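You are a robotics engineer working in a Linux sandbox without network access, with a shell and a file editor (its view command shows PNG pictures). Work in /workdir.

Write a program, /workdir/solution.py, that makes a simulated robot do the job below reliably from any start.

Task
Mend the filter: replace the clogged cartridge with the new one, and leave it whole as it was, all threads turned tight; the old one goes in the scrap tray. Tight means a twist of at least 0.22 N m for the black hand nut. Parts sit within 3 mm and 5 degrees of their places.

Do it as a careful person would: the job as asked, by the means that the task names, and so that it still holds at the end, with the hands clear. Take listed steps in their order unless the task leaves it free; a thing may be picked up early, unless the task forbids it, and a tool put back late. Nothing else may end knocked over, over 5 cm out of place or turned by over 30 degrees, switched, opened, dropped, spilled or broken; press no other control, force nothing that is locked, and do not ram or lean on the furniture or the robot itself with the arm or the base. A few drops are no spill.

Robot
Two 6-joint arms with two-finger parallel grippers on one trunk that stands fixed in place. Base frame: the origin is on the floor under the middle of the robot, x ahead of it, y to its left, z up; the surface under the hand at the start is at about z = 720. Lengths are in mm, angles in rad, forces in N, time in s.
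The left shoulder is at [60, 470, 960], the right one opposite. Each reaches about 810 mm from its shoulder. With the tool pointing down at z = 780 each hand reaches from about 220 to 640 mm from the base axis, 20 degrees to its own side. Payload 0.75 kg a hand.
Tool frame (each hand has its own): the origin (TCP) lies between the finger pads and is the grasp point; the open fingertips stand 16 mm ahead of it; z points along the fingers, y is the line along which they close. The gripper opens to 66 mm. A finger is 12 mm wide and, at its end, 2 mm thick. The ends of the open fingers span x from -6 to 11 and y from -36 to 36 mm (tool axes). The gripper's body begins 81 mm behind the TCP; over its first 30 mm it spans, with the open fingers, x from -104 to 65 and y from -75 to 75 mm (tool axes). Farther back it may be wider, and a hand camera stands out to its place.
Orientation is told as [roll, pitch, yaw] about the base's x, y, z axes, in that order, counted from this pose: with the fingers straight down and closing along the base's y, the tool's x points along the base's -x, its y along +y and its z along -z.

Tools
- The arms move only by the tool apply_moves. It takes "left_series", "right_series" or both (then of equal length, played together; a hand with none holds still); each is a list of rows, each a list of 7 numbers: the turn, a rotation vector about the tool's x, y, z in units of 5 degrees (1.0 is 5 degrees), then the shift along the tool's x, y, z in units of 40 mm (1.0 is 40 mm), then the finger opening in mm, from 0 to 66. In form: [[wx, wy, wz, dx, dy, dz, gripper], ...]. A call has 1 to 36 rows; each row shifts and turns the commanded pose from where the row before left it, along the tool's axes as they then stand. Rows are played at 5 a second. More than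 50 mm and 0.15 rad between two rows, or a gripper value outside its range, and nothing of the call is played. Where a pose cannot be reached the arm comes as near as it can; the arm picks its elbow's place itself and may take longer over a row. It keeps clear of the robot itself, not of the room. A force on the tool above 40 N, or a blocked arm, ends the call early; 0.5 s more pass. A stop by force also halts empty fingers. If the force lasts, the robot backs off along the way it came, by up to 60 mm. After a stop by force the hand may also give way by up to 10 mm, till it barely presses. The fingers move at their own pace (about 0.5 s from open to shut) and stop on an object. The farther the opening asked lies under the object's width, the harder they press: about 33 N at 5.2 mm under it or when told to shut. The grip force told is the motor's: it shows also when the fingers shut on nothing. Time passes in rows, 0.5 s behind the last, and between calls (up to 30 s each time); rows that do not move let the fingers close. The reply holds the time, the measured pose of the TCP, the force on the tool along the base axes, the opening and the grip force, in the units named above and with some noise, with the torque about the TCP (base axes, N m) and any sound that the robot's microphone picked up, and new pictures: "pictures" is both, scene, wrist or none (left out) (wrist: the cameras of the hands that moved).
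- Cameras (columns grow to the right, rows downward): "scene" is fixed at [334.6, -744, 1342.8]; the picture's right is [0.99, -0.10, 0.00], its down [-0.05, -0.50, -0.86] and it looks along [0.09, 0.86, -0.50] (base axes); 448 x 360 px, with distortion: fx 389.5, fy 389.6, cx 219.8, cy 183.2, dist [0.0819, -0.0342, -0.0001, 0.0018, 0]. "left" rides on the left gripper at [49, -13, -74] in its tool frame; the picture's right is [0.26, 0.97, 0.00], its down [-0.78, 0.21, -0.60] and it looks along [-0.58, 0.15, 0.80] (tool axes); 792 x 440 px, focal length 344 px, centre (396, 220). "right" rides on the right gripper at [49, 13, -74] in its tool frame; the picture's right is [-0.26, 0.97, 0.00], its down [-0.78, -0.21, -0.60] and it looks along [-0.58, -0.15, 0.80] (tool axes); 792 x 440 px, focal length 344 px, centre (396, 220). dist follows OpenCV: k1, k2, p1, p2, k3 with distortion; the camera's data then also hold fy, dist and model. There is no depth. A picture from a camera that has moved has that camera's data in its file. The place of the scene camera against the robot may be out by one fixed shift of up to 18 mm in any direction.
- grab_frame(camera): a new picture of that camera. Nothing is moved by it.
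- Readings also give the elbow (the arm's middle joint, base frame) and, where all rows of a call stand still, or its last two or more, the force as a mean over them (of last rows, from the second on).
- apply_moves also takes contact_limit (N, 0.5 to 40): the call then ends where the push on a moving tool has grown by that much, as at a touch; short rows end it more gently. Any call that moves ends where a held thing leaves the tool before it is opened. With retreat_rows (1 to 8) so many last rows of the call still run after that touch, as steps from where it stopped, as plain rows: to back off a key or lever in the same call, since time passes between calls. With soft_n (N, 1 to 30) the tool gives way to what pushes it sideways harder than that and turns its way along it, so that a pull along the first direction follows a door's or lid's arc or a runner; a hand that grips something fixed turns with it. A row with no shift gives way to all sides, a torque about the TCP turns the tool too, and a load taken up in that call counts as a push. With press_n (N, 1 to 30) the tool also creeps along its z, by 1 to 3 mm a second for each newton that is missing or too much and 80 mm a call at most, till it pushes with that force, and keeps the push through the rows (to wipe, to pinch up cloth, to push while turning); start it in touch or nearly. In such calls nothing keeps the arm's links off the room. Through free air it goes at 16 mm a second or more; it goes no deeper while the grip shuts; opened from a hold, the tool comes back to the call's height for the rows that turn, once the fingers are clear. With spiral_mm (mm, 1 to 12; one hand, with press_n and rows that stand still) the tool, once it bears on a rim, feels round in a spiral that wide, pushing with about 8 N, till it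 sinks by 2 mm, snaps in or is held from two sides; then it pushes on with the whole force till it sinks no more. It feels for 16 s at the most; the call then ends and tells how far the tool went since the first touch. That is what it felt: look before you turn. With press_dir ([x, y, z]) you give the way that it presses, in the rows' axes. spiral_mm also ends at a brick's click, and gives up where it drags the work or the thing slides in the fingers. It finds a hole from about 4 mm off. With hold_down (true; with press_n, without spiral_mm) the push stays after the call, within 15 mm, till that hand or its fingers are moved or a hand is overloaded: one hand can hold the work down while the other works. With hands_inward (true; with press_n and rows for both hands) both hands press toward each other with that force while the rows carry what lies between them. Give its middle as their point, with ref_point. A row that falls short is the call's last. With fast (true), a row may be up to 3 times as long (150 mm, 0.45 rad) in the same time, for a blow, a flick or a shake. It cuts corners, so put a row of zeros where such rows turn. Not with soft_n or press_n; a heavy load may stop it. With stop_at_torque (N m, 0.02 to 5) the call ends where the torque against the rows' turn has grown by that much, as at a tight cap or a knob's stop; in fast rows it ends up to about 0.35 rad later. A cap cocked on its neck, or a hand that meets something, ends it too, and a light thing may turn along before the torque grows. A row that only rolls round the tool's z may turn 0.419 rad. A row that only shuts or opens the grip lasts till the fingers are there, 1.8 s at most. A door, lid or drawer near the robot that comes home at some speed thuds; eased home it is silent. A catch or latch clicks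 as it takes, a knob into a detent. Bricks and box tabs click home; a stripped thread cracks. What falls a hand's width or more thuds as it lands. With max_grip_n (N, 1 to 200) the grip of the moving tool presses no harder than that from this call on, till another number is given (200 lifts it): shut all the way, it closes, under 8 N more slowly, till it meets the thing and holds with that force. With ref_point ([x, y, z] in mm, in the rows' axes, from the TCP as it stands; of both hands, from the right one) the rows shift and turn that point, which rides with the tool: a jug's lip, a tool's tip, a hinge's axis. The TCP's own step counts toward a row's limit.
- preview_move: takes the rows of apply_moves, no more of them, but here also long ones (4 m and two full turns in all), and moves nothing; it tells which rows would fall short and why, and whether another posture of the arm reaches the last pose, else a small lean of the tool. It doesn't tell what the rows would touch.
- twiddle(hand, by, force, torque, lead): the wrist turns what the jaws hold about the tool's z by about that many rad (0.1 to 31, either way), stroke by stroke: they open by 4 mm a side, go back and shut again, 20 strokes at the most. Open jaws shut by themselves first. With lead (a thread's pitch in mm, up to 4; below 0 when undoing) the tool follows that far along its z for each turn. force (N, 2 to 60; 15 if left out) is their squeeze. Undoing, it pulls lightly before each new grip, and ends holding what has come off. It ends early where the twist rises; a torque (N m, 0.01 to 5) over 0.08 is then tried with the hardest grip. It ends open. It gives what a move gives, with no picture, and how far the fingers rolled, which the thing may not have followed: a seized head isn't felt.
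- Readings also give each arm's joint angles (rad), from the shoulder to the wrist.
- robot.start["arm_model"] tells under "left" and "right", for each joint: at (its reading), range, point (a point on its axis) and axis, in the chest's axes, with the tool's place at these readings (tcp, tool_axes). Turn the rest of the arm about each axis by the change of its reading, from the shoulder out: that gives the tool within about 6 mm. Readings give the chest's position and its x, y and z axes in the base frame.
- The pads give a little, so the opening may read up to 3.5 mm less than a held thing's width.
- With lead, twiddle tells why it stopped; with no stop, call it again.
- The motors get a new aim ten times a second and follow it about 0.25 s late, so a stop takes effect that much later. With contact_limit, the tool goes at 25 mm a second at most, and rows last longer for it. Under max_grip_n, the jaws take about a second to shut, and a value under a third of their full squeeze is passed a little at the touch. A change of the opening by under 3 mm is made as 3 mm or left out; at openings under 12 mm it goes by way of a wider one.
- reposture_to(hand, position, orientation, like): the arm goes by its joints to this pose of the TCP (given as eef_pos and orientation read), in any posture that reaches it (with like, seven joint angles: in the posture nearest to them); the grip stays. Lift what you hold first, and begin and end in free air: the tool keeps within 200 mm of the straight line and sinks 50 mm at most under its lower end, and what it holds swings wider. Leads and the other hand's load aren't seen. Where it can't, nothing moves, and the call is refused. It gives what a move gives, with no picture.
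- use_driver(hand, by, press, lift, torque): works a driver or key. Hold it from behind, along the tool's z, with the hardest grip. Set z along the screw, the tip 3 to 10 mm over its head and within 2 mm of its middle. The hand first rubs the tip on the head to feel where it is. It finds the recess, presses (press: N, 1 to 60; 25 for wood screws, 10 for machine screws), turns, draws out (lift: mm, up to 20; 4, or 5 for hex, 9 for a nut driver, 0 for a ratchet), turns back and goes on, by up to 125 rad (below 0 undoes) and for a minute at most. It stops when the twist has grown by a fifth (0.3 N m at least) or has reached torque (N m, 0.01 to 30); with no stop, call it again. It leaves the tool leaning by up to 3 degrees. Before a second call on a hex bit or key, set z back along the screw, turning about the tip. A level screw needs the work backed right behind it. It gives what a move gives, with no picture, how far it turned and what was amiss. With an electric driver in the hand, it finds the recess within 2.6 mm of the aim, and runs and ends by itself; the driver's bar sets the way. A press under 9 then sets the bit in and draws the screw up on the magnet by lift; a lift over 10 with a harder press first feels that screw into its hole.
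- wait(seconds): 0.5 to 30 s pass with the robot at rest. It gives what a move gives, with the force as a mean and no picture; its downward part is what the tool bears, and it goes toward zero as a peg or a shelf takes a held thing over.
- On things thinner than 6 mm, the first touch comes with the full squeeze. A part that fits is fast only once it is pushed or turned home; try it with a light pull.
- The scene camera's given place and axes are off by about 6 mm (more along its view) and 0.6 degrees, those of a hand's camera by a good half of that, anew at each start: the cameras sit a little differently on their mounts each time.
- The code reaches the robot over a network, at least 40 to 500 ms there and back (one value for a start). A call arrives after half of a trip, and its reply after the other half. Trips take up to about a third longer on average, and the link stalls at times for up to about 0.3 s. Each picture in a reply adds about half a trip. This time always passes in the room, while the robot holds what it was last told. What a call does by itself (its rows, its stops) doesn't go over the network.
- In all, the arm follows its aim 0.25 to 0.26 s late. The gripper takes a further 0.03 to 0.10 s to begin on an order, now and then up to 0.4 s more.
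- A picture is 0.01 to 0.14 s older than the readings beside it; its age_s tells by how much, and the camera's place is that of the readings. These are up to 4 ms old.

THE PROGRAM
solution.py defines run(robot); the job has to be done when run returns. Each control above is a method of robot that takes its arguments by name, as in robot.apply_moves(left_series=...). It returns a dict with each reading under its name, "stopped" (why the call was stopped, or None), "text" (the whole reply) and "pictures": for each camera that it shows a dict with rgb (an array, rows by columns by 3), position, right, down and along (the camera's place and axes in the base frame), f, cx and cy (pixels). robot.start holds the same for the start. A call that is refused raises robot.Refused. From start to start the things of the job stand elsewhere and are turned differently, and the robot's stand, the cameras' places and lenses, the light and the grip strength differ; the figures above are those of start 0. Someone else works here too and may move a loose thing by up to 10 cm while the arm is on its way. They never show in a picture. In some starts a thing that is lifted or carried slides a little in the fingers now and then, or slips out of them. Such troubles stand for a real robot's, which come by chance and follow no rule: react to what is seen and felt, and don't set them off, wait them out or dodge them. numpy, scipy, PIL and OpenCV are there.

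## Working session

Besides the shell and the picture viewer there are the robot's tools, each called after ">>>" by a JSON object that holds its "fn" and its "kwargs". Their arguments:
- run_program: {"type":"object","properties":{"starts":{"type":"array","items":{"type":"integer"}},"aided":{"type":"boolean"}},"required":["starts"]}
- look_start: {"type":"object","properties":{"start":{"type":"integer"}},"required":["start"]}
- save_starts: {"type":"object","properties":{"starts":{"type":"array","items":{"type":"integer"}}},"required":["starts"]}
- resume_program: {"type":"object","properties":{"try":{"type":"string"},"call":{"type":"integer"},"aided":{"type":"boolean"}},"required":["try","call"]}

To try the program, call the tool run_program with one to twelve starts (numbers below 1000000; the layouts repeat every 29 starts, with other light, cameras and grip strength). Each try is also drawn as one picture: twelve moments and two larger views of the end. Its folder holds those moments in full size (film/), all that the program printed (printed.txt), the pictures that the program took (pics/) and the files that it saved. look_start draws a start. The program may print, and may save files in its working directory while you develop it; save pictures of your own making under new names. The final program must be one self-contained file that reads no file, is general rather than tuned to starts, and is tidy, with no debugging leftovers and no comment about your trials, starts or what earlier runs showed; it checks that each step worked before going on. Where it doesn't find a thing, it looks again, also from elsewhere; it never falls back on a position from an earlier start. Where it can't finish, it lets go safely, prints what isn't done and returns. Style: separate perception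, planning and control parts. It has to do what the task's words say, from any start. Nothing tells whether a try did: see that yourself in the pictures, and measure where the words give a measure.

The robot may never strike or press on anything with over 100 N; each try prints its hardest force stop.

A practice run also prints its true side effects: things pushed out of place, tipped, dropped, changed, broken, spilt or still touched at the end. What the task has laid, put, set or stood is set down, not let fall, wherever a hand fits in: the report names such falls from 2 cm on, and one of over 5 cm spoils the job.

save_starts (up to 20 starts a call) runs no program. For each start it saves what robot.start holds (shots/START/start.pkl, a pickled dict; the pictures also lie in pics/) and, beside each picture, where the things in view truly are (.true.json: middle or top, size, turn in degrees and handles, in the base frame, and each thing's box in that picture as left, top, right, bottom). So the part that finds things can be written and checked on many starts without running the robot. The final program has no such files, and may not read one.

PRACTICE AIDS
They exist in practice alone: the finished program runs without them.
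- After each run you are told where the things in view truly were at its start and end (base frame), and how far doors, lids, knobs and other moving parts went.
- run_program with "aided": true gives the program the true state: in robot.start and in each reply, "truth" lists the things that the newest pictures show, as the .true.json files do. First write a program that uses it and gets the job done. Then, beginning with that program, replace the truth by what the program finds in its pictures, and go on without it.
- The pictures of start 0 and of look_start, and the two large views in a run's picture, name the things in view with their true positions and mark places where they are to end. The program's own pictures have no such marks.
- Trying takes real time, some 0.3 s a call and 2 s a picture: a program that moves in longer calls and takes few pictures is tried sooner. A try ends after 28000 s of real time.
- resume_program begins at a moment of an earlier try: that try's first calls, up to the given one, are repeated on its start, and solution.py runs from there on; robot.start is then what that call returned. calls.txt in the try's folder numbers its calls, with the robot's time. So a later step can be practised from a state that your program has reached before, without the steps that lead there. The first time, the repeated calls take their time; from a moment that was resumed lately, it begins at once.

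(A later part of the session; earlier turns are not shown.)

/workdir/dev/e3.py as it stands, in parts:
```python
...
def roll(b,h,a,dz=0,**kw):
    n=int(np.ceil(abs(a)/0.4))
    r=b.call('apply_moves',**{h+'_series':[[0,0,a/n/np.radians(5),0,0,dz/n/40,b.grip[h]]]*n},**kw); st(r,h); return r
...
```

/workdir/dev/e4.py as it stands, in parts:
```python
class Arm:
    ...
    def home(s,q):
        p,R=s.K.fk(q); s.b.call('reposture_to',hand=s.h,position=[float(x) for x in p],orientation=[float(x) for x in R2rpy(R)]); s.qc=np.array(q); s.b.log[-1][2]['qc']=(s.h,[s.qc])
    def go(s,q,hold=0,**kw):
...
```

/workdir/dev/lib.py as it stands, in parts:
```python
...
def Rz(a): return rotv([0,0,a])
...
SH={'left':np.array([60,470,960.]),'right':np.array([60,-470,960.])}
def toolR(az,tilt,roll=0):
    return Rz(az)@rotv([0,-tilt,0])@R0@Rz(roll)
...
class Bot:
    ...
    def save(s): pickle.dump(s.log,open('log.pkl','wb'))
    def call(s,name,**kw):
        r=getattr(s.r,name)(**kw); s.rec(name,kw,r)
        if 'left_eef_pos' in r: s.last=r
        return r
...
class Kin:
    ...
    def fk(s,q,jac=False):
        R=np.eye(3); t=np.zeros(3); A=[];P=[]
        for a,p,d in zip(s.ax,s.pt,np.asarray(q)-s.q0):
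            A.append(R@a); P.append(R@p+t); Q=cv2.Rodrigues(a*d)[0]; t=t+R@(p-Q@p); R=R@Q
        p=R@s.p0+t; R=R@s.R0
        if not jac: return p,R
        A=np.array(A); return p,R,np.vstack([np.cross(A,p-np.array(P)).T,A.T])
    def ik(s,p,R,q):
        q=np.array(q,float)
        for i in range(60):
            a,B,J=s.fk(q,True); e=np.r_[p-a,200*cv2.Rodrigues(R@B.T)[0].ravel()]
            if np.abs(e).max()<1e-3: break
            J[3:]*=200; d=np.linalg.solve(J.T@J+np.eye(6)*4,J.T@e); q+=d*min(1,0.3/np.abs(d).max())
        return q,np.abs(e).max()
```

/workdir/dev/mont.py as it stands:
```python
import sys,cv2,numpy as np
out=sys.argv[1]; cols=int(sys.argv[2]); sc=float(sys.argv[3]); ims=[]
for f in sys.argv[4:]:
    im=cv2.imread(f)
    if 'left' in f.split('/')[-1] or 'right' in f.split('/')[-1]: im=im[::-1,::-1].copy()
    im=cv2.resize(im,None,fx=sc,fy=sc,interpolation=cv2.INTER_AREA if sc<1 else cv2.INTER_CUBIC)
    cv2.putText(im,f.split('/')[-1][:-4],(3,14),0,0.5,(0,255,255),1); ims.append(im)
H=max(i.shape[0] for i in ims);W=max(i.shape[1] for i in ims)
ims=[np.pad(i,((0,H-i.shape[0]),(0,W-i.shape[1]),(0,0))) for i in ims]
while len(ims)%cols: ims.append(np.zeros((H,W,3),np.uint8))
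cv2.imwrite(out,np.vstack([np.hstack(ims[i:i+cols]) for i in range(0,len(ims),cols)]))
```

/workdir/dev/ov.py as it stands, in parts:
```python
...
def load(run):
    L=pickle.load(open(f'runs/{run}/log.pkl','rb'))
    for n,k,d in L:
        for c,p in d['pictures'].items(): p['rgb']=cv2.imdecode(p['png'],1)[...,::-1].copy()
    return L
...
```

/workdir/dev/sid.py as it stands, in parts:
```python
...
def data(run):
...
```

```bash
cd /workdir; cat > dev/sid4.py <<'E'
import sys; sys.path.insert(0,'dev'); from sid import *
np.set_printoptions(precision=1)
run='007_start25'
L=pickle.load(open(f'runs/{run}/log.pkl','rb')); K,D=data(run)
byt={d['clock']:d for n,k,d in L if 'left_eef_pos' in d}
h='right'; X=D[h]
for a,d in list(zip(X,X[1:]))[12:48]:
    r=byt[d['t']]; J=d['J']; pc,Rc=K[h].fk(d['Q'][-1])
    print(len(d['Q']),'%.1f'%(d['t']-a['t']),'dqc',np.int32((d['Q'][-1]-a['Q'][-1])*1000),'err',np.int32(np.round((d['q']-d['Q'][-1])*1000)),'JF',J[:3,:3].T@r[h+'_ft_force']/1000,'JT',np.round(J[3:,3:].T@r[h+'_wrist_torque'],2).tolist(),'dp',d['p']-pc)
E
python3 dev/sid4.py
```

```text
1 1.1 dqc [0 0 0 0 0 0] err [ 1 25 14  4  2  2] JF [-0.2  2.5  1.4] JT [0.12, -0.07, 0.01] dp [ -1.7  -2.7 -15.2]
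2 1.2 dqc [-246 -159  195  304 -177 -487] err [  1  23   0 -13   3  13] JF [ 0.3 -0.4 -3.7] JT [-0.1, 0.27, -0.05] dp [ 1.7 -0.9 -8.3]
1 1.0 dqc [0 0 0 0 0 0] err [  1  21   4 -10   1  12] JF [ 0.6 -0.1 -3.8] JT [-0.11, 0.34, -0.09] dp [ 1.  -1.1 -8.9]
1 1.2 dqc [ 11   3  13  -1   2 -12] err [-9 18  6  4 -4 -4] JF [-0.2  0.  -3.5] JT [-0.13, 0.02, -0.08] dp [ 1.8 -2.  -8.5]
3 1.4 dqc [-14  -9  -4 -15  -6  14] err [ 2 21 10  4  2 -3] JF [ 0.4  1.  -0.6] JT [0.12, 0.23, 0.09] dp [ -2.4  -1.4 -11.7]
1 0.9 dqc [  6   6 -11  23  18  30] err [-3 14 14 -2  2 -8] JF [-0.2  2.7  3.6] JT [-0.08, -0.34, -0.07] dp [-0.7 -4.  -9.8]
1 1.0 dqc [0 0 0 0 0 0] err [ 0 14 13 -3  4 -4] JF [-0.1  2.1  3.3] JT [-0.12, -0.35, -0.06] dp [-1.4 -3.7 -9.9]
14 3.7 dqc [  53  405 -591   73  137 1910] err [-5  5 18  3 -3 -4] JF [-0.   0.8  3.2] JT [0.04, 0.01, 0.01] dp [ 0.  -3.8 -9.1]
1 0.9 dqc [0 0 0 0 0 0] err [-3  5 17  0 -2 -2] JF [-0.6  0.7  3.3] JT [0.13, 0.05, 0.07] dp [-0.5 -3.4 -9.1]
1 1.1 dqc [  2 -16 -21   1   6  -3] err [-1 21 14 -1  2  2] JF [-0.2  2.6  3. ] JT [0.09, -0.32, 0.07] dp [ -0.1  -2.1 -16.6]
3 1.4 dqc [ -3  14  17  10 -24  20] err [ 1  8  2 -1  2 -3] JF [ 0.2 -2.9 -2.9] JT [-0.09, 0.34, -0.07] dp [-0.8  0.2 -5.1]
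1 0.9 dqc [ 3 10 22  1 21 -8] err [-1 10 -5  0 -3  2] JF [ 0.4 -2.1 -1.4] JT [-0.07, -0.35, -0.04] dp [ 1.6  1.7 -2.4]
1 1.1 dqc [0 0 0 0 0 0] err [-1 10 -6  0 -2  1] JF [ 0.2 -1.4 -1. ] JT [0.06, -0.31, 0.02] dp [ 1.6  1.7 -2.4]
15 3.9 dqc [  -73  -258   475   -70    -6 -2036] err [-1 26 -5  6  5 -1] JF [ 0.4  0.1 -4. ] JT [0.08, -0.06, 0.04] dp [-0.1  0.3 -8.4]
2 1.1 dqc [   0   59   83   -8 -142   14] err [ -1   3  -5   7  12 -10] JF [ 0.  -2.3 -2.6] JT [0.12, 0.31, 0.03] dp [-0.6 -0.5  0.1]
1 1.1 dqc [ -1 -39   5  19  -1  -5] err [ 0 28 -1 -7  4  5] JF [-0.1  0.1 -3.3] JT [-0.14, 0.32, -0.07] dp [  0.2  -1.6 -10.5]
3 1.4 dqc [ -6  33 -18   0  -9  32] err [ 4  8 10 -4  8 -1] JF [0.3 0.6 3.7] JT [-0.1, 0.36, -0.08] dp [-3.5 -3.7 -6.3]
1 1.0 dqc [ 11   0  17 -50  47 -41] err [-2  8 -3  4 -4  4] JF [-0.4 -1.  -1. ] JT [0.11, -0.3, 0.05] dp [ 1.1  1.1 -1.9]
2 1.2 dqc [  0 -58 -82  10 140 -18] err [-3 25 15 -1 -4 -3] JF [0.  3.  2.5] JT [-0.06, -0.29, 0.01] dp [ -1.4  -4.1 -14.1]
3 1.3 dqc [-248 -302  365  293 -302 -618] err [ 0 25 -8 -6 12  2] JF [-0.1 -0.5 -3.3] JT [-0.1, 0.24, -0.05] dp [ 0.6 -0.3 -5.7]
2 1.2 dqc [   0   72   82   38 -152  -49] err [  0   0  -3 -10  12  10] JF [-0.2 -1.8 -1.9] JT [-0.09, 0.28, -0.07] dp [-0.6 -1.4 -0.2]
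1 1.1 dqc [ -9  10 -14 -20 -11  26] err [ 3  5 11 -1  9 -3] JF [0.2 0.1 2.2] JT [-0.09, 0.34, -0.07] dp [-5.  -3.1 -5.9]
3 1.4 dqc [ 12 -13 -13   9  23   0] err [-1 16 13 -6  0  1] JF [-0.2  2.6  2.8] JT [-0.05, -0.35, -0.03] dp [-2.7 -4.1 -9.3]
1 0.9 dqc [  0  21   7  27  -6 -40] err [ 1  0  5 -8  2  9] JF [ 0.  -1.  -0.6] JT [-0.11, 0.14, -0.1] dp [-1.2 -1.7 -1.9]
2 1.4 dqc [  0 -69 -79 -39 146  51] err [ 0 18 15 -2 -2  4] JF [-0.4  2.2  2.1] JT [0.07, -0.24, 0.03] dp [ -3.3  -3.1 -10.8]
22 5.2 dqc [ 293  490 -804 -396  263 3387] err [ 3  5 13  0  5  0] JF [-1.   1.9  4.8] JT [0.13, -0.33, 0.07] dp [-2.6 -2.  -7.8]
1 1.0 dqc [0 0 0 0 0 0] err [ 2  6 11 -1  5  0] JF [-0.8  1.5  4.3] JT [0.13, -0.36, 0.06] dp [-2.4 -1.9 -7.4]
1 1.2 dqc [  4 -16  24 -18 -17   6] err [-1 22  3  3  2  1] JF [ 0.7 -0.7 -3.8] JT [0.14, 0.31, 0.08] dp [  0.7   0.2 -12.1]
3 1.3 dqc [  9   8 -29  16  -6  15] err [ 3 14  9 -3  7  1] JF [-0.8  1.7  3.9] JT [-0.09, 0.07, -0.08] dp [ -1.7  -1.2 -11. ]
1 1.0 dqc [-15  -2  17   0  47 -35] err [ 5 17 -3  0 -3  4] JF [ 0.9 -0.8 -3. ] JT [-0.06, -0.32, -0.03] dp [-0.4  3.3 -6.6]
1 1.0 dqc [0 0 0 0 0 0] err [ 4 17 -1  1 -4  3] JF [ 0.4 -0.5 -2.5] JT [-0.09, -0.31, -0.04] dp [-0.7  2.9 -7.4]
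21 5.0 dqc [ -293   -44   279   493   -57 -3261] err [ 4 29 -4 -6  8  6] JF [-0.5 -0.3 -3.7] JT [-0.14, 0.36, -0.05] dp [ -1.2   0.2 -11.5]
1 1.0 dqc [  0  28  44  15 -69 -26] err [ 4  5 -1 -5  8  5] JF [ 0.1 -2.4 -2.4] JT [-0.13, 0.29, -0.06] dp [-2.1 -0.2 -2.6]
1 1.1 dqc [  0  -6  -8 -24 -14  23] err [ 5 12  8 -3  6  2] JF [-0.1  0.7  1.5] JT [0.11, 0.25, 0.06] dp [-4.5 -1.2 -8.4]
3 1.4 dqc [  3  -7  21   4  21 -21] err [ 1 20  5 -2 -6 -1] JF [-0.1  0.4 -3.3] JT [-0.13, -0.35, -0.08] dp [ -0.8  -0.6 -10. ]
1 0.9 dqc [ -1   6  -8  16  -2 -37] err [ 2 14 12 -5  3  2] JF [-0.2  0.5  0.1] JT [-0.07, 0.1, -0.04] dp [ -4.   -3.1 -10.3]
```

```bash
cd /workdir; cat > dev/sid5.py <<'E'
import sys; sys.path.insert(0,'dev'); from sid import *
from scipy.optimize import least_squares
np.set_printoptions(precision=2)
def grav(K,q):
    p,R,J=K.fk(q,True); Jw=J[:3]-np.cross(J[3:].T,R[:,2]*110).T
    return -Jw[2]/1000
for run in ['007_start20','007_start25']:
  L=pickle.load(open(f'runs/{run}/log.pkl','rb')); K,D=data(run)
  byt={d['clock']:d for n,k,d in L if 'left_eef_pos' in d}
  for h in SH:
    X=D[h][2:]; print(run,h)
    E=np.array([1000*(d['q']-d['Q'][-1]) for d in X]); G=np.array([grav(K[h],d['q']) for d in X])
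    JF=np.array([d['J'][:3].T@byt[d['t']][h+'_ft_force']/1000 for d in X]); JT=np.array([d['J'][3:].T@byt[d['t']][h+'_wrist_torque'] for d in X])
    # offset of the command: rigid transform in the base frame
    M=[]
    for d in X:
        p=d['p']-[400,0,950]; B=np.eye(6); B[:3,3:]=-np.cross(np.eye(3),p)/1000; B[3:,3:]/=1000
        M.append(1000*np.linalg.solve(d['J'],B))
    M=np.array(M)
    rows=[];y=[]
    for i in range(len(X)):
        for j in range(6):
            a=np.zeros(6+18); a[:6]=M[i,j]
            a[6+j]=JF[i,j] if j<3 else JT[i,j]
            if j in(1,2,4): a[12+j]=G[i,j]
            rows.append(a);y.append(E[i,j])
    A=np.array(rows);y=np.array(y);c=np.linalg.lstsq(A,y,rcond=1e-6)[0]; r=(y-A@c).reshape(-1,6)
    print(c[:18],'rms',r.std(0))
    print(' autocorr',[np.round(np.corrcoef(r[1:,j],r[:-1,j])[0,1],2) for j in range(6)])
    dq=np.array([np.abs(d['Q'][-1]-a['Q'][-1]).max() for a,d in zip(X,X[1:])]); dr=np.diff(r,axis=0)
    for lo,hi in((0,.001),(.001,.05),(.05,.2),(.2,9)): m=(dq>=lo)&(dq<hi); print('  ',lo,m.sum(),dr[m].std(0),r[1:][m].std(0))
    if h=='right': print(np.round(np.corrcoef(r.T),2))
E
python3 dev/sid5.py
```

```text
007_start20 left
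[  0.46  -0.29  -6.92   8.73   6.6    0.03   2.69   2.11   2.41  32.74  13.49 -15.48   0.    -7.05  26.49   0.   164.66   0.  ] rms [2.79 7.99 6.28 3.67 4.47 5.63]
 autocorr [np.float64(0.44), np.float64(0.06), np.float64(0.53), np.float64(0.2), np.float64(0.46), np.float64(0.24)]
   0 19 [1.07 2.23 4.23 2.9  3.27 1.33] [1.93 4.87 8.03 3.23 4.7  3.81]
   0.001 58 [2.72 9.45 5.04 4.88 4.27 7.07] [2.91 7.56 5.2  3.78 4.11 5.7 ]
   0.05 19 [ 2.83 15.18  8.61  3.32  6.43  5.61] [2.63 5.89 7.41 3.47 5.07 5.57]
   0.2 18 [ 4.5  14.61  7.35  6.19  4.33 10.24] [ 3.21 12.16  5.94  3.98  4.45  6.88]
007_start20 right
[ -1.04  -0.72   1.33   0.57   1.23  -0.4    0.32   1.95   1.3   27.1    8.63  10.16   0.    50.55  14.13   0.   -45.29   0.  ] rms [ 2.28 11.2   7.28  3.02  5.01  4.43]
 autocorr [np.float64(0.13), np.float64(0.46), np.float64(0.46), np.float64(0.12), np.float64(0.28), np.float64(0.03)]
   0 20 [0.51 1.98 4.01 1.94 2.94 1.81] [ 1.98 11.38  7.45  1.76  4.03  3.  ]
   0.001 60 [3.38 9.13 5.48 4.28 5.33 6.28] [2.38 9.28 6.13 3.05 4.42 4.63]
   0.05 14 [ 2.95 15.95  9.86  4.29  7.9   5.68] [ 2.21 13.23 10.06  3.1   6.79  4.03]
   0.2 20 [ 2.98 18.17 10.33  4.36  6.86  8.31] [ 2.14 14.07  7.02  3.81  5.26  5.13]
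[[ 1.   -0.15 -0.11 -0.48  0.19  0.27]
 [-0.15  1.   -0.2   0.25  0.26  0.06]
 [-0.11 -0.2   1.   -0.01 -0.8  -0.02]
 [-0.48  0.25 -0.01  1.    0.09 -0.37]
 [ 0.19  0.26 -0.8   0.09  1.    0.05]
 [ 0.27  0.06 -0.02 -0.37  0.05  1.  ]]
007_start25 left
[ -0.58   0.68  -7.04  11.06   5.88   0.78   0.89   1.15   1.54  27.47   8.85  13.16   0.    13.36   9.57   0.   184.65   0.  ] rms [ 2.67 10.74  6.05  3.02  4.61  4.57]
 autocorr [np.float64(0.43), np.float64(0.09), np.float64(-0.02), np.float64(0.06), np.float64(0.18), np.float64(0.22)]
   0 24 [0.46 1.77 2.32 2.49 2.   2.06] [2.4  7.82 5.14 2.27 4.68 3.66]
   0.001 58 [ 3.24 14.61  8.93  4.43  6.22  6.46] [ 2.83 10.16  5.47  3.37  4.23  4.56]
   0.05 13 [ 2.7  15.42 10.89  3.51  6.09  5.08] [2.04 8.33 8.33 2.07 4.35 4.64]
   0.2 19 [ 3.16 20.99  8.9   4.71  6.62  6.51] [ 2.76 15.12  5.46  3.07  4.89  5.25]
007_start25 right
[ -0.86   0.05  -3.99  -4.98   3.47   0.54   1.85   2.37   1.98  24.25  12.75  -0.96   0.    21.74   9.79   0.   133.23   0.  ] rms [3.08 8.08 4.46 3.51 3.74 4.78]
 autocorr [np.float64(0.59), np.float64(0.36), np.float64(0.53), np.float64(0.13), np.float64(0.47), np.float64(0.3)]
   0 23 [1.02 1.3  1.43 1.93 2.02 1.74] [2.87 8.85 5.02 2.62 4.35 4.59]
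   0.001 54 [3.19 9.   4.34 5.26 4.2  5.84] [2.9  6.91 4.45 3.22 3.16 3.95]
   0.05 18 [ 2.08 10.93  4.33  3.74  3.26  7.29] [2.89 5.21 4.53 3.54 3.78 5.05]
   0.2 19 [ 3.27 12.16  5.17  5.52  4.72  6.03] [ 3.81 11.29  3.62  4.85  3.69  6.53]
[[ 1.   -0.12 -0.17 -0.32  0.25  0.47]
 [-0.12  1.    0.29 -0.03 -0.2   0.06]
 [-0.17  0.29  1.   -0.04 -0.43 -0.03]
 [-0.32 -0.03 -0.04  1.   -0.19 -0.71]
 [ 0.25 -0.2  -0.43 -0.19  1.    0.13]
 [ 0.47  0.06 -0.03 -0.71  0.13  1.  ]]
```

```bash
cd /workdir; cat > dev/sid6.py <<'E'
import sys; sys.path.insert(0,'dev'); from sid import *
np.set_printoptions(precision=2)
for run in ['007_start20','007_start25']:
  L=pickle.load(open(f'runs/{run}/log.pkl','rb')); K,D=data(run)
  byt={d['clock']:d for n,k,d in L if 'left_eef_pos' in d}
  for h in SH:
    X=D[h][2:]; print(run,h)
    E=np.array([1000*(d['q']-d['Q'][-1]) for d in X])
    JF=np.array([d['J'][:3].T@byt[d['t']][h+'_ft_force']/1000 for d in X]); JT=np.array([d['J'][3:].T@byt[d['t']][h+'_wrist_torque'] for d in X])
    G=np.array([-d['J'][2]/1000 for d in X])
    for j in (0,1,2,4):
        A=np.c_[G[:,1],G[:,2],G[:,4],JF[:,[1,2,4]],JT[:,4]] if j else np.c_[np.ones(len(X)),JF[:,[0,3]],JT[:,[0,3,5]]]
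        c=np.linalg.lstsq(A,E[:,j],rcond=None)[0]; print(j,c,(E[:,j]-A@c).std().round(2))
    # sign model
    S=[];Y=[]
    for i in range(1,len(X)):
        dq=X[i]['q']-X[i-1]['q']
        if np.all(np.abs(dq[[1,2,4]])>.01): S.append(np.sign(dq[[1,2,4]])); Y.append(np.r_[JF[i,[1,2,4]],JT[i,4]])
    S=np.array(S);Y=np.array(Y);c=np.linalg.lstsq(S,Y,rcond=None)[0]; print(c,(Y-S@c).std(0))
E
python3 dev/sid6.py
```

```text
007_start20 left
0 [-0.52  1.78  7.2   3.18  0.3   2.32] 2.61
1 [ 35.7  -10.65  -7.03   5.53  -0.5   -4.62   5.34] 3.5
2 [  8.09  12.69 -24.37  -1.04   6.78  -6.74   1.91] 5.83
4 [-14.49  23.73  17.7    0.66  -1.99   2.99  13.5 ] 4.19
[[-0.93  1.01  1.21  0.  ]
 [-1.24 -2.3  -1.03 -0.03]
 [ 0.41  0.57  0.41 -0.32]] [0.59 0.48 0.49 0.03]
007_start20 right
0 [ 0.88  0.51 -0.7   1.82  3.46 -0.37] 2.37
1 [ 32.61  -2.55 -24.76   5.72  -0.3   -4.97   2.43] 3.98
2 [ 11.11  12.29 -38.54  -0.54   3.75  -2.49   6.23] 7.89
4 [ 1.67 -6.05 43.86  0.65 -0.25  0.2   9.71] 5.14
[[-0.9   1.2   1.52 -0.  ]
 [-0.97 -2.52 -1.34 -0.03]
 [ 0.71  0.5   0.35 -0.35]] [0.72 0.72 0.97 0.05]
007_start25 left
0 [  0.81   0.27   2.67  13.35 -12.24  24.  ] 2.5
1 [ 11.97  32.62 -38.43   6.11  -1.32  -3.84   3.64] 3.56
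2 [ 48.21 -52.66 -23.72   0.98   3.85  -3.19   7.4 ] 5.99
4 [-25.92  39.01  54.     0.57  -1.15   1.5   10.48] 4.79
[[-0.8   1.46  1.61  0.01]
 [-1.77 -2.81 -1.68  0.08]
 [ 0.02  0.07 -0.1  -0.17]] [0.46 0.44 0.57 0.07]
007_start25 right
0 [1.67 1.74 4.16 2.06 0.33 0.26] 2.93
1 [26.06  3.9  14.07  5.35 -0.17 -4.9   3.73] 2.73
2 [ 19.83  -5.66 -24.96   0.63   4.69  -5.     4.7 ] 3.23
4 [-19.37  36.02 -33.78  -0.27  -0.07   0.98  12.8 ] 3.21
[[-0.69  0.9   0.99  0.02]
 [-1.39 -2.69 -1.23 -0.03]
 [ 0.24  0.46  0.26 -0.3 ]] [0.5  0.54 0.56 0.1 ]
```

```bash
cd /workdir; python3 - <<'E'
s=open('dev/e4.py').read()
open('dev/lib.py','a').write(s[:s.index('def run')])
open('dev/e4.py','w').write(s[s.index('def run'):])
E
cat > dev/e5.py <<'E'
def run(robot):
    b=Bot(robot); h='right'
    try:
        a=Arm(b,h); q0=a.K.ik(np.array([450,-250,980.]),toolR(0.5,0),a.q())[0]; a.home(q0); b.call('wait',seconds=30)
        for j,st in ((2,.002),(1,.003),(0,.001),(4,.003)):
            for k in list(range(1,11))+list(range(9,-11,-1))+list(range(-9,1)):
                q=q0.copy(); q[j]+=k*st; a.go(q,hold=3)
    finally: b.save()
E
cat dev/lib.py dev/e5.py > solution.py; cat > dev/sid7.py <<'E'
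import sys; sys.path.insert(0,'dev'); from sid import *
np.set_printoptions(precision=2)
run=sys.argv[1]; h='right'
L=pickle.load(open(f'runs/{run}/log.pkl','rb')); K,D=data(run); byt={d['clock']:d for n,k,d in L if 'left_eef_pos' in d}
X=D[h]; q0=X[0]['Q'][-1]
for s,j in enumerate((2,1,0,4)):
    Y=X[2+40*s:42+40*s]; o=[]
    for d in Y:
        r=byt[d['t']]; J=d['J']; Jw=J[:3]-np.cross(J[3:].T,d['R'][:,2]*199.7).T
        tau=Jw.T@r[h+'_mean force']/1000+J[3:].T@r[h+'_wrist_torque']
        o.append([1000*(d['Q'][-1]-q0)[j],1000*(d['q']-q0)[j],tau[j]*10])
    o=np.array(o); print('joint',j)
    for r in o.T: print(' '.join('%3d'%round(x) for x in r))
E
```

```text
(no output)
```

>>> {"fn": "run_program", "kwargs": {"starts": [20]}}

```text
start 20: the program ran to its end; ended at 275 s after 162 calls; force stops 0; side effects: none; picture: runs/008_start20/film.png
truly, at the start (base frame, mm): water filter base middle [361.0, -37.0, 797.0], turned -113.0 degrees; new cartridge middle [523.0, -115.0, 770.0], turned 85.0 degrees; clear filter housing middle [369.0, 6.0, 805.0], turned -113.0 degrees; black hand nut middle [369.0, 6.0, 877.0], turned -113.0 degrees; clogged cartridge middle [369.0, 6.0, 804.0], turned -113.0 degrees; filter scrap top [560.0, 90.0, 724.0], turned -87.0 degrees; scrap tray middle [560.0, 90.0, 737.0], turned -87.0 degrees
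truly, at the end (base frame, mm): water filter base middle [361.0, -37.0, 797.0], turned -113.0 degrees; new cartridge middle [523.0, -115.0, 770.0], turned 85.0 degrees; clear filter housing middle [369.0, 6.0, 805.0], turned -113.0 degrees; black hand nut middle [369.0, 6.0, 877.0], turned -113.0 degrees; clogged cartridge middle [369.0, 6.0, 804.0], turned -113.0 degrees; filter scrap top [560.0, 90.0, 724.0], turned -87.0 degrees; leaflet middle [770.0, -192.0, 853.0], turned -88.0 degrees; scrap tray middle [560.0, 90.0, 737.0], turned -87.0 degrees
```

```bash
cd /workdir; python3 dev/sid7.py 008_start20
```

```text
joint 2
  2   4   6   8  10  12  14  16  18  20  18  16  14  12  10   8   6   4   2   0  -2  -4  -6  -8 -10 -12 -14 -16 -18 -20 -18 -16 -14 -12 -10  -8  -6  -4  -2   0
  5  13  13  16  18  18  18  23  24  24  25  25  24  23  15  14  12  12  11  11  10   5   0  -6  -7  -7  -6  -8  -7 -10 -11 -11 -11  -7  -5  -3  -3  -3   1   2
 -7  -7  -9  -7  -2   0 -10 -11  -2 -10  -2   7   8  14  12   6  13  13   1   6  13  11  13  10   3  11  -1   5   3  14   7  -4  -6  -9 -11  -3  -4 -10 -11  -5
joint 1
  3   6   9  12  15  18  21  24  27  30  27  24  21  18  15  12   9   6   3   0  -3  -6  -9 -12 -15 -18 -21 -24 -27 -30 -27 -24 -21 -18 -15 -12  -9  -6  -3   0
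 15  15  15  17  17  20  22  30  31  32  34  34  34  34  34  34  34  33  32  32  31  31  25  20  18  11  11   5   3   3   3   1   1   1   1   1   1   1   1   1
 -2  -7 -11 -15 -15 -15 -15 -16 -13 -16 -17 -12  -8   1   4  16  13  21  22  31  34  33  35  34  31  33  34  36  32  33  27  26  22  15   3   0   2 -12 -12 -14
joint 0
  1   2   3   4   5   6   7   8   9  10   9   8   7   6   5   4   3   2   1   0  -1  -2  -3  -4  -5  -6  -7  -8  -9 -10  -9  -8  -7  -6  -5  -4  -3  -2  -1   0
  1   2   2   2   3   3   4   5   7   7   8   8   8   8   8   7   6   6   5   5   3   3   3   1   1  -4  -4  -4  -8  -8  -8  -8  -8  -8  -6  -6  -6  -6  -6  -3
  0  -1   1  -2  -1  -1  -2  -2  -3  -2  -2  -1   0   0   1   1   1   2   0   3   2   1   0   2   2   2   2   1   2   1   0  -1  -1   0  -1  -1  -1  -1   0  -1
joint 4
  3   6   9  12  15  18  21  24  27  30  27  24  21  18  15  12   9   6   3   0  -3  -6  -9 -12 -15 -18 -21 -24 -27 -30 -27 -24 -21 -18 -15 -12  -9  -6  -3   0
  3   3  10  10  10  14  15  17  19  18  18  19  20  20  18  18   9   9   8   9  -3  -3  -4  -4 -13 -12 -14 -25 -27 -27 -26 -26 -19 -18 -18 -13 -13 -13  -9  -9
 -4  -3  -4   1   1  -3  -2  -3  -4  -3  -3  -3  -4   0   4   2   4   0  -2  -2   4   3   2   2   4   4   4   4   3  -1  -1  -1  -4  -2   1  -4  -2  -1  -4  -2
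```

```bash
cd /workdir; python3 - <<'E'
import cv2,numpy as np
def crop(f,x0,y0,x1,y1,s):
    im=cv2.imread(f)[::-1,::-1][y0:y1,x0:x1]; im=(255*(im/255.)**0.7).astype(np.uint8)
    return cv2.resize(im,None,fx=s,fy=s,interpolation=cv2.INTER_CUBIC)
a=crop('runs/004_start0/pics/043_right.png',295,170,475,440,3)
b=crop('runs/004_start0/pics/040_right.png',260,150,480,380,3.52)
H=min(a.shape[0],b.shape[0]); cv2.imwrite('dev/m.png',np.hstack([a[:H],b[:H]]))
E
P=runs/007_start25/pics; python3 dev/mont.py dev/m2.png 4 0.5 $(ls $P/*_right.png $P/*_left.png | grep -v 000_ | sort | awk 'NR%4==0' | head -12)
```

```text
(no output)
```

View /workdir/dev/m.png

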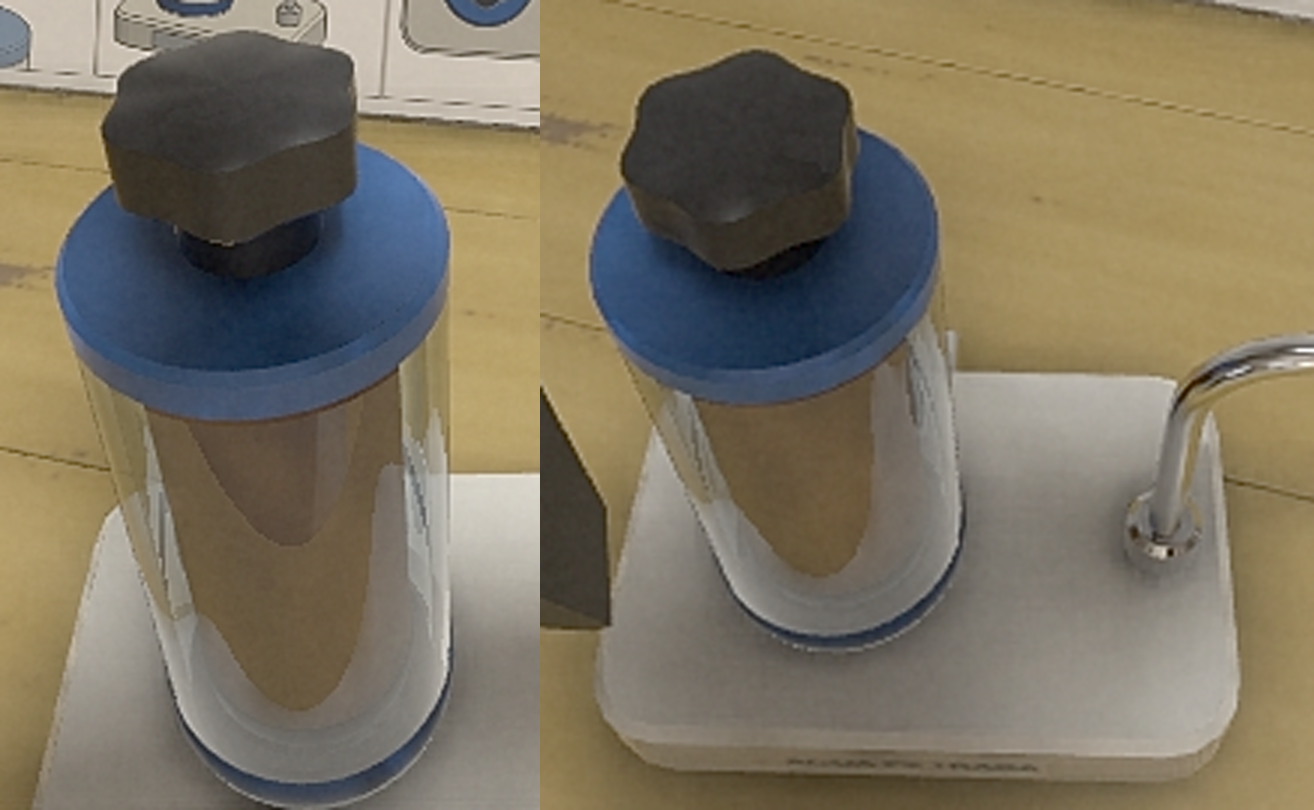

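View /workdir/dev/m2.png

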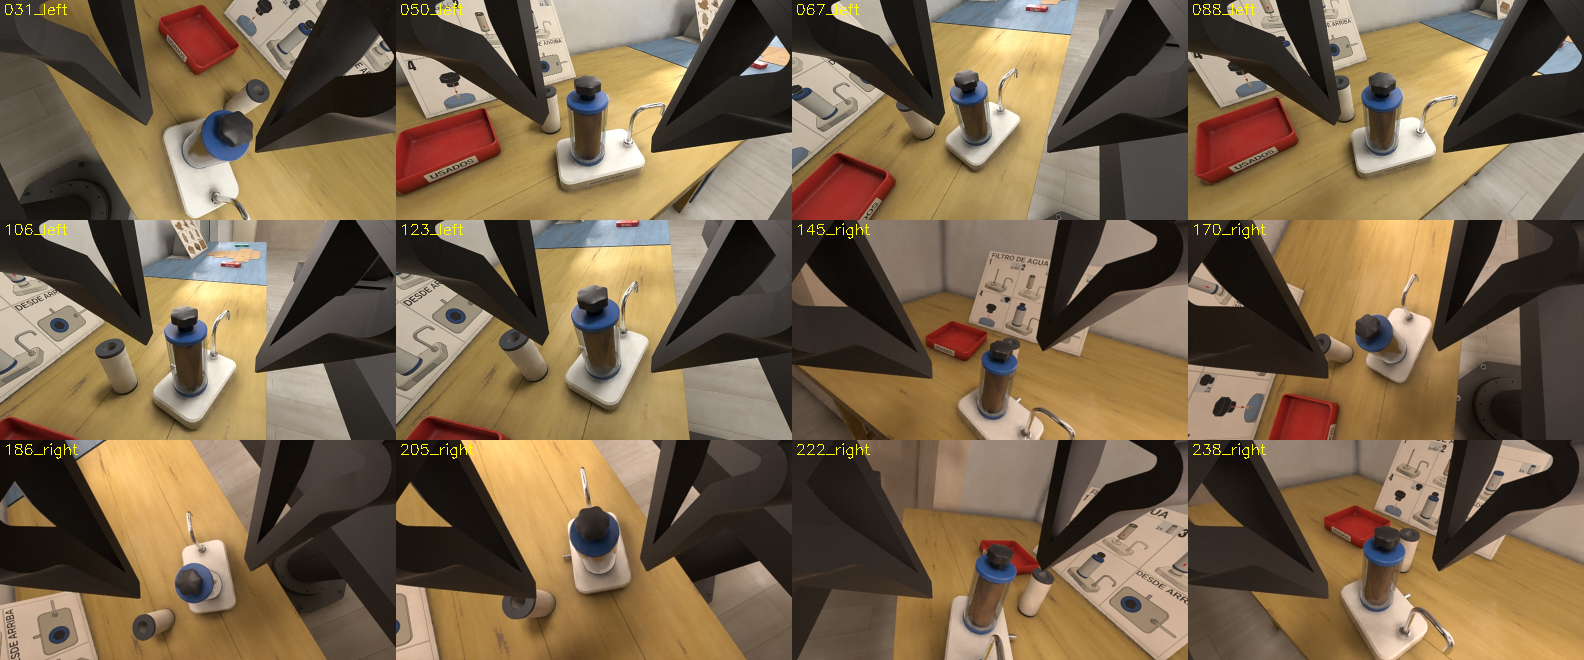

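```bash
cd /workdir; cat > dev/eng.py <<'E'
import sys; sys.path.insert(0,'dev'); from ov import *
from scipy.ndimage import map_coordinates
np.set_printoptions(linewidth=200,suppress=True,precision=2)
def rod(v): return cv2.Rodrigues(np.asarray(v,float))[0]
ANG=np.linspace(0,2*np.pi,72,endpoint=False)
def lathe(*prof): return np.vstack([np.c_[r*np.cos(ANG),r*np.sin(ANG),0*ANG+z] for r,z in prof])
def slab(x0,x1,w,rc,*prof):
    a=np.concatenate([np.linspace(0,np.pi/2,10)+k*np.pi/2 for k in range(4)])
    cx=np.repeat([x1-rc,x0+rc,x0+rc,x1-rc],10); cy=np.repeat([w-rc,w-rc,rc-w,rc-w],10)
    return np.vstack([np.c_[cx+(rc-i)*np.cos(a),cy+(rc-i)*np.sin(a),0*a+z] for i,z in prof])
class Cam:
    def __init__(s,pos,R,f=343.8,c=(396,220)): s.pos=np.array(pos,float); s.R=R; s.f=f; s.c=np.array(c,float)   # R: columns right, down, along
    def px(s,X):
        c=(X-s.pos)@s.R; return c[...,:2]/np.maximum(c[...,2:],1)*s.f+s.c-0.5
    def moved(s,d): return Cam(s.pos+d[:3],rod(np.array(d[3:])/1000)@s.R,s.f,s.c)
def cam_of(p): return Cam(p['position'],Rot.from_matrix(np.array([p['right'],p['down'],p['along']]).T).as_matrix(),p['f'],(p['cx'],p['cy']))
def hull_samples(px,sp=4):
    a=cv2.convexHull(px.astype(np.float32),returnPoints=False).ravel(); b=np.roll(a,-1)
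    d=px[b]-px[a]; L=np.linalg.norm(d,axis=1)+1e-9; cs=np.r_[0,np.cumsum(L)]; t=np.arange(0,min(cs[-1],6000),sp); k=np.searchsorted(cs,t,'right')-1
    fr=(t-cs[k])/L[k]; n=np.c_[d[k,1],-d[k,0]]/L[k,None]; p=px[a[k]]+d[k]*fr[:,None]
    n*=np.sign(((p-px.mean(0))*n).sum(1))[:,None]
    return a[k],b[k],fr,p,n,px[a]
def profiles(img,p,n,rng,step=0.5):
    s=np.arange(-rng,rng+1e-6,step); t=np.c_[-n[:,1],n[:,0]]; out=0
    for o in (-1.3,0,1.3):
        q=(p+t*o)[:,None]+n[:,None]*s[None,:,None]
        out=out+cv2.remap(img,q[...,0].astype(np.float32),q[...,1].astype(np.float32),cv2.INTER_LINEAR,borderMode=cv2.BORDER_REPLICATE)/3
    return s,out
def feats(rgb):
    x=cv2.GaussianBlur(rgb.astype(np.float32),(0,0),0.7); r,g,b=[x[...,i]+6 for i in range(3)]
    br=np.log(b/r); rg=np.log(r/g); sg=lambda v:1/(1+np.exp(-np.clip(v,-30,30)))
    return dict(rgb=x,blue=sg((br-0.3)/0.12),grey=sg((np.log(b/g)+0.36)/0.07)*sg((0.45-rg)/.1),red=sg((rg-0.7)/0.12),dark=sg((np.log(90)-np.log(g))/.15)*sg((np.log(b/g)+0.36)/0.07))
def find_edges(F,kind,p,n,rng,fine):
    if fine:
        s,pr=profiles(F['rgb'],p,n,rng+3); ins=pr[:,s<-1.5].mean(1); out=pr[:,s>1.5].mean(1); d=ins-out; con=np.linalg.norm(d,axis=1)
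        v=(pr*(d/(con[:,None]+1e-6))[:,None]).sum(2); g=v[:,:-2]-v[:,2:]; s=s[1:-1]
        _,k=profiles(F[kind],p,n,rng+3); ok=(k[:,:4].mean(1)-k[:,-4:].mean(1)>.4)&(con>15)
    else:
        s,v=profiles(F[kind],p,n,rng+2,1.); g=v[:,:-4]-v[:,4:]; s=s[2:-2]; ok=g.max(1)>.3
    w=np.where(np.abs(s)<=rng,g*np.exp(-.5*(s/rng)**2),-1); i=np.clip(w.argmax(1),1,len(s)-2); r=np.arange(len(i))
    a,b,c=g[r,i-1],g[r,i],g[r,i+1]; off=s[i]+(s[1]-s[0])*np.clip((a-c)/(2*np.minimum(a-2*b+c,-1e-6)),-1,1)
    return off,ok&(np.abs(s[i])<rng)
FING={'right':[[(0,0),(125,0),(292,285),(292,340),(0,330)],[(510,0),(792,0),(792,150),(510,285),(480,245)]]}
FING['left']=[[(792-x,y) for x,y in P] for P in FING['right']]
def finger_mask(h):
    m=np.zeros((440,792),np.uint8)
    for P in FING[h]: cv2.fillPoly(m,[np.int32(P)],1)
    return cv2.dilate(m[::-1,::-1].copy(),np.ones((31,31),np.uint8))
G0=dict(capr=30,capz=136,capc=1.5,ftr=30,ftz0=26,ftz1=32,x0=-55,x1=95,w=50,rc=18,h=26,ch=3,cb=1.,cr=22,ct=4,tx=75,ty=70,trc=14,tin=4,th=35,tc=1)
def parts(g):
    return {'cap':('filter','blue',lathe((g['capr'],g['capz']),(g['capr'],144-g['capc']),(g['capr']-g['capc'],144)),['nut']),
     'nut':('filter',None,lathe((18.5,156),(18.5,169),(10,171)),[]),
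     'tube':('filter',None,lathe((29,g['ftz1']+2),(29,140)),[]),
     'foot':('filter','blue',lathe((g['ftr'],g['ftz0']),(g['ftr'],g['ftz1'])),['tube','cap','nut']),
     'slab':('filter','grey',slab(g['x0'],g['x1'],g['w'],g['rc'],(g['cb'],0),(0,g['cb']),(0,g['h']-g['ch']),(g['ch'],g['h'])),['tube','cap','nut','foot']),
     'cart':('cart','grey',lathe((g['cr'],0),(g['cr'],100)),['tube','cap','nut']),
     'tray':('tray','red',slab(-g['tx'],g['tx'],g['ty'],g['trc'],(g['tin'],0),(0,g['th']-g['tc']),(g['tc'],g['th'])),['tube','cap','nut','cart'])}
def place(V,o): return V@Rz(o[2]/1000).T+[o[0],o[1],720]
def measure(F,mask,cam,P,O,rng,fine):
    W={k:place(v[2],O[v[0]]) for k,v in P.items()}; H={}
    for k in P:
        if ((W[k]-cam.pos)@cam.R[:,2]).min()>20: H[k]=hull_samples(cam.px(W[k]))
    M={}
    for k,(o,kind,V,occ) in P.items():
        if kind is None or k not in H: continue
        a,b,fr,p,n,_=H[k]; ok=(p>3).all(1)&(p<[788,436]).all(1); ok[ok]=mask[np.int32(p[ok,1]),np.int32(p[ok,0])]==0
        for j in occ:
            if j in H and (P[j][0]==o or np.linalg.norm(W[j].mean(0)-cam.pos)<np.linalg.norm(W[k].mean(0)-cam.pos)):
                ok[ok]=[cv2.pointPolygonTest(H[j][5].astype(np.float32),(float(x),float(y)),True)<-1.5 for x,y in p[ok]]
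        if not ok.any(): continue
        a,b,fr,p,n=[x[ok] for x in (a,b,fr,p,n)]; off,ok=find_edges(F,kind,p,n,rng,fine)
        if ok.any(): M[k]=[x[ok] for x in (a,b,fr,p+n*off[:,None],n)]
    return M
def resid(M,cam,P,O):
    out=[]
    for k,(a,b,fr,p,n) in M.items():
        V=P[k][2]; X=place(V[a]*(1-fr[:,None])+V[b]*fr[:,None],O[P[k][0]]); out.append(((cam.px(X)-p)*n).sum(1))
    return np.concatenate(out)
def fit_cam(F,mask,cam,P,O,sched=((25,0),(20,0),(12,0),(8,0),(5,0),(4,0),(2.5,1),(2,1),(2,1))):
    c0=cam; x=np.zeros(6); pr=np.array([8,8,8,50,50,50.])
    for rng,fine in sched:
        M=measure(F,mask,c0.moved(x),P,O,rng,fine); sc=max(.5,rng/4)
        for it in range(3):
            r=resid(M,c0.moved(x),P,O); J=np.array([(resid(M,c0.moved(x+d*.01),P,O)-r)/.01 for d in np.eye(6)]).T
            w=1/(1+(r/sc)**2)/sc**2/4
            x=x-np.linalg.solve(J.T@(J*w[:,None])+np.diag(pr**-2),J.T@(w*r)+x/pr**2)
    return c0.moved(x),M,resid(M,c0.moved(x),P,O)
def objects(d):
    T={t['name']:t for t in d['truth']}; f=T['clear filter housing']
    return dict(filter=np.r_[f['centre'][:2],np.radians(T['water filter base']['yaw'])*1000],cart=np.r_[T['new cartridge']['centre'][:2],0],tray=np.r_[T['filter scrap']['top'][:2],np.radians(T['filter scrap']['yaw'])*1000])
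def draw(rgb,cam,P,O,M,s=2):
    im=cv2.resize(rgb[...,::-1],None,fx=s,fy=s,interpolation=cv2.INTER_CUBIC); q=lambda p:np.int32(np.clip((p+.5)*s-.5,-9999,9999)*16)
    for k,v in P.items():
        if v[1]: cv2.polylines(im,[q(hull_samples(cam.px(place(v[2],O[v[0]])))[5])],True,(0,255,0),1,16,4)
    for k,m in M.items():
        for p in q(m[3]): cv2.circle(im,tuple(p),20,(255,0,255),-1,16,4)
    return im[::-1,::-1]
E
cat > dev/ba.py <<'E'
import sys; sys.path.insert(0,'dev'); from eng import *
runs=sys.argv[1:]; g=dict(G0)
if os.path.exists('dev/geo.pkl'): g.update(pickle.load(open('dev/geo.pkl','rb')))
V=[];OO={}
for run in runs:
    L=load(run); OO[run]=objects(L[0][2])
    for i,(n,k,d) in enumerate(L[1:],1):
        for c,p in d['pictures'].items():
            if c=='scene': continue
            cam,M,r=fit_cam(feats(p['rgb']),finger_mask(c),cam_of(p),parts(g),OO[run])
            V.append(dict(run=run,i=i,h=c,d=d,p=p,cam=cam,M=M,r=r))
O0={r:{k:v.copy() for k,v in o.items()} for r,o in OO.items()}
gk=list(g); ok=[(r,o,j) for r in runs for o in ('filter','cart','tray') for j in range(3)]
for it in range(5):
    P=parts(g); Pd=[parts({**g,k:g[k]+.01}) for k in gk]; N=len(gk)+len(ok); H=np.zeros((N,N)); b=np.zeros(N)
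    for v in V:
        O=OO[v['run']]; v['cam'],M,r=fit_cam(feats(v['p']['rgb']),finger_mask(v['h']),v['cam'],P,O,((4,0),(2.5,1),(2,1)) if it<3 else ((2,1),)); cam=v['cam']; v['M']=M; v['r']=r
        Jc=np.array([(resid(M,cam.moved(d*.01),P,O)-r)/.01 for d in np.eye(6)]).T; J=np.zeros((len(r),N))
        for j in range(len(gk)): J[:,j]=(resid(M,cam,Pd[j],O)-r)/.01
        for j,(rn,o,c) in enumerate(ok):
            if rn==v['run']: J[:,len(gk)+j]=(resid(M,cam,P,{**O,o:O[o]+np.eye(3)[c]*.01})-r)/.01
        w=1/(1+(r/.6)**2); A=Jc.T@(Jc*w[:,None])+np.eye(6)*1e-4; v['cov']=np.linalg.inv(A); B=Jc.T@(J*w[:,None]); 
        H+=J.T@(J*w[:,None])-B.T@np.linalg.solve(A,B); b+=J.T@(w*r)-B.T@np.linalg.solve(A,Jc.T@(w*r))
    pr=np.r_[[3.]*len(gk),[[.1,.1,2][c] for _,_,c in ok]]; x=np.r_[[0]*len(gk),[OO[r][o][c]-O0[r][o][c] for r,o,c in ok]]
    dx=-np.linalg.solve(H+np.diag(pr**-2.),b+x/pr**2)
    for j,k in enumerate(gk): g[k]+=dx[j]
    for j,(r,o,c) in enumerate(ok): OO[r][o][c]+=dx[len(gk)+j]
    print(it,np.median(np.abs(np.concatenate([v['r'] for v in V]))),{k:round(float(x),1) for k,x in g.items()})
print({r:{k:OO[r][k]-O0[r][k] for k in OO[r]} for r in runs})
pickle.dump(g,open('dev/geo.pkl','wb'))
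pickle.dump([dict(run=v['run'],i=v['i'],h=v['h'],pos=v['cam'].pos,R=v['cam'].R,cov=v['cov'],med=np.median(np.abs(v['r'])),n=len(v['r'])) for v in V],open('dev/cams_%s.pkl'%runs[0],'wb'))
print([(len(v['r']),round(np.median(np.abs(v['r'])),2)) for v in V[::3]])
cv2.imwrite('dev/m.png',np.vstack([draw(v['p']['rgb'],v['cam'],parts(g),OO[v['run']],v['M'])[100:800] for v in (V[len(V)//2+4],V[-3])]))
E
time python3 dev/ba.py 007_start20 007_start25 2>&1 | sed 's/np.float64//g'
```

```text
0 0.2860704517664509 {'capr': 29.8, 'capz': 136.0, 'capc': 1.7, 'ftr': 29.2, 'ftz0': 26.5, 'ftz1': 32.0, 'x0': -55.0, 'x1': 95.3, 'w': 50.1, 'rc': 18.7, 'h': 25.8, 'ch': 3.1, 'cb': 1.9, 'cr': 21.7, 'ct': 4.0, 'tx': 75.0, 'ty': 70.1, 'trc': 13.3, 'tin': 3.5, 'th': 33.8, 'tc': 0.7}
1 0.18044762464038155 {'capr': 29.7, 'capz': 135.9, 'capc': 1.8, 'ftr': 29.1, 'ftz0': 26.9, 'ftz1': 32.0, 'x0': -55.0, 'x1': 95.4, 'w': 50.1, 'rc': 18.9, 'h': 25.8, 'ch': 3.2, 'cb': 2.4, 'cr': 21.5, 'ct': 4.0, 'tx': 75.0, 'ty': 70.1, 'trc': 12.7, 'tin': 3.1, 'th': 33.4, 'tc': 0.7}
2 0.15607968130290062 {'capr': 29.6, 'capz': 135.9, 'capc': 1.8, 'ftr': 29.2, 'ftz0': 27.1, 'ftz1': 32.0, 'x0': -54.9, 'x1': 95.4, 'w': 50.1, 'rc': 18.9, 'h': 25.9, 'ch': 3.3, 'cb': 2.5, 'cr': 21.5, 'ct': 4.0, 'tx': 75.0, 'ty': 70.0, 'trc': 12.1, 'tin': 2.8, 'th': 33.3, 'tc': 0.8}
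3 0.15894718724667306 {'capr': 29.6, 'capz': 135.8, 'capc': 1.9, 'ftr': 29.2, 'ftz0': 27.2, 'ftz1': 32.0, 'x0': -54.9, 'x1': 95.4, 'w': 50.1, 'rc': 18.9, 'h': 26.0, 'ch': 3.3, 'cb': 2.5, 'cr': 21.5, 'ct': 4.0, 'tx': 75.0, 'ty': 69.9, 'trc': 11.7, 'tin': 2.6, 'th': 33.4, 'tc': 1.1}
4 0.15711107043767047 {'capr': 29.6, 'capz': 135.8, 'capc': 1.9, 'ftr': 29.2, 'ftz0': 27.2, 'ftz1': 32.0, 'x0': -54.9, 'x1': 95.4, 'w': 50.1, 'rc': 18.9, 'h': 26.0, 'ch': 3.3, 'cb': 2.5, 'cr': 21.5, 'ct': 4.0, 'tx': 75.0, 'ty': 69.7, 'trc': 11.3, 'tin': 2.4, 'th': 33.5, 'tc': 1.2}
{'007_start20': {'filter': array([-0.12, -0.01,  3.1 ]), 'cart': array([ 0.02,  0.04, -0.02]), 'tray': array([ 0.1 , -0.03, -0.85])}, '007_start25': {'filter': array([-0.16, -0.24,  1.99]), 'cart': array([-0.04,  0.16, -0.  ]), 'tray': array([0.2 , 0.08, 0.84])}}
[(183, (0.12)), (181, (0.14)), (200, (0.3)), (182, (0.18)), (183, (0.16)), (177, (0.13)), (189, (0.14)), (185, (0.14)), (183, (0.13)), (157, (0.5)), (159, (0.21)), (180, (0.12)), (179, (0.11)), (206, (0.15)), (242, (0.17)), (220, (0.14)), (233, (0.15)), (195, (0.15)), (157, (0.14)), (284, (0.15)), (192, (0.19)), (164, (0.28)), (193, (0.14)), (222, (0.15)), (183, (0.14)), (194, (0.12)), (171, (0.21)), (160, (0.15)), (163, (0.15)), (167, (0.17)), (211, (0.09)), (165, (0.18)), (198, (0.18)), (179, (0.14)), (204, (0.14)), (239, (0.13))]
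real	0m39.729s
user	0m37.536s
sys	0m1.999s
```

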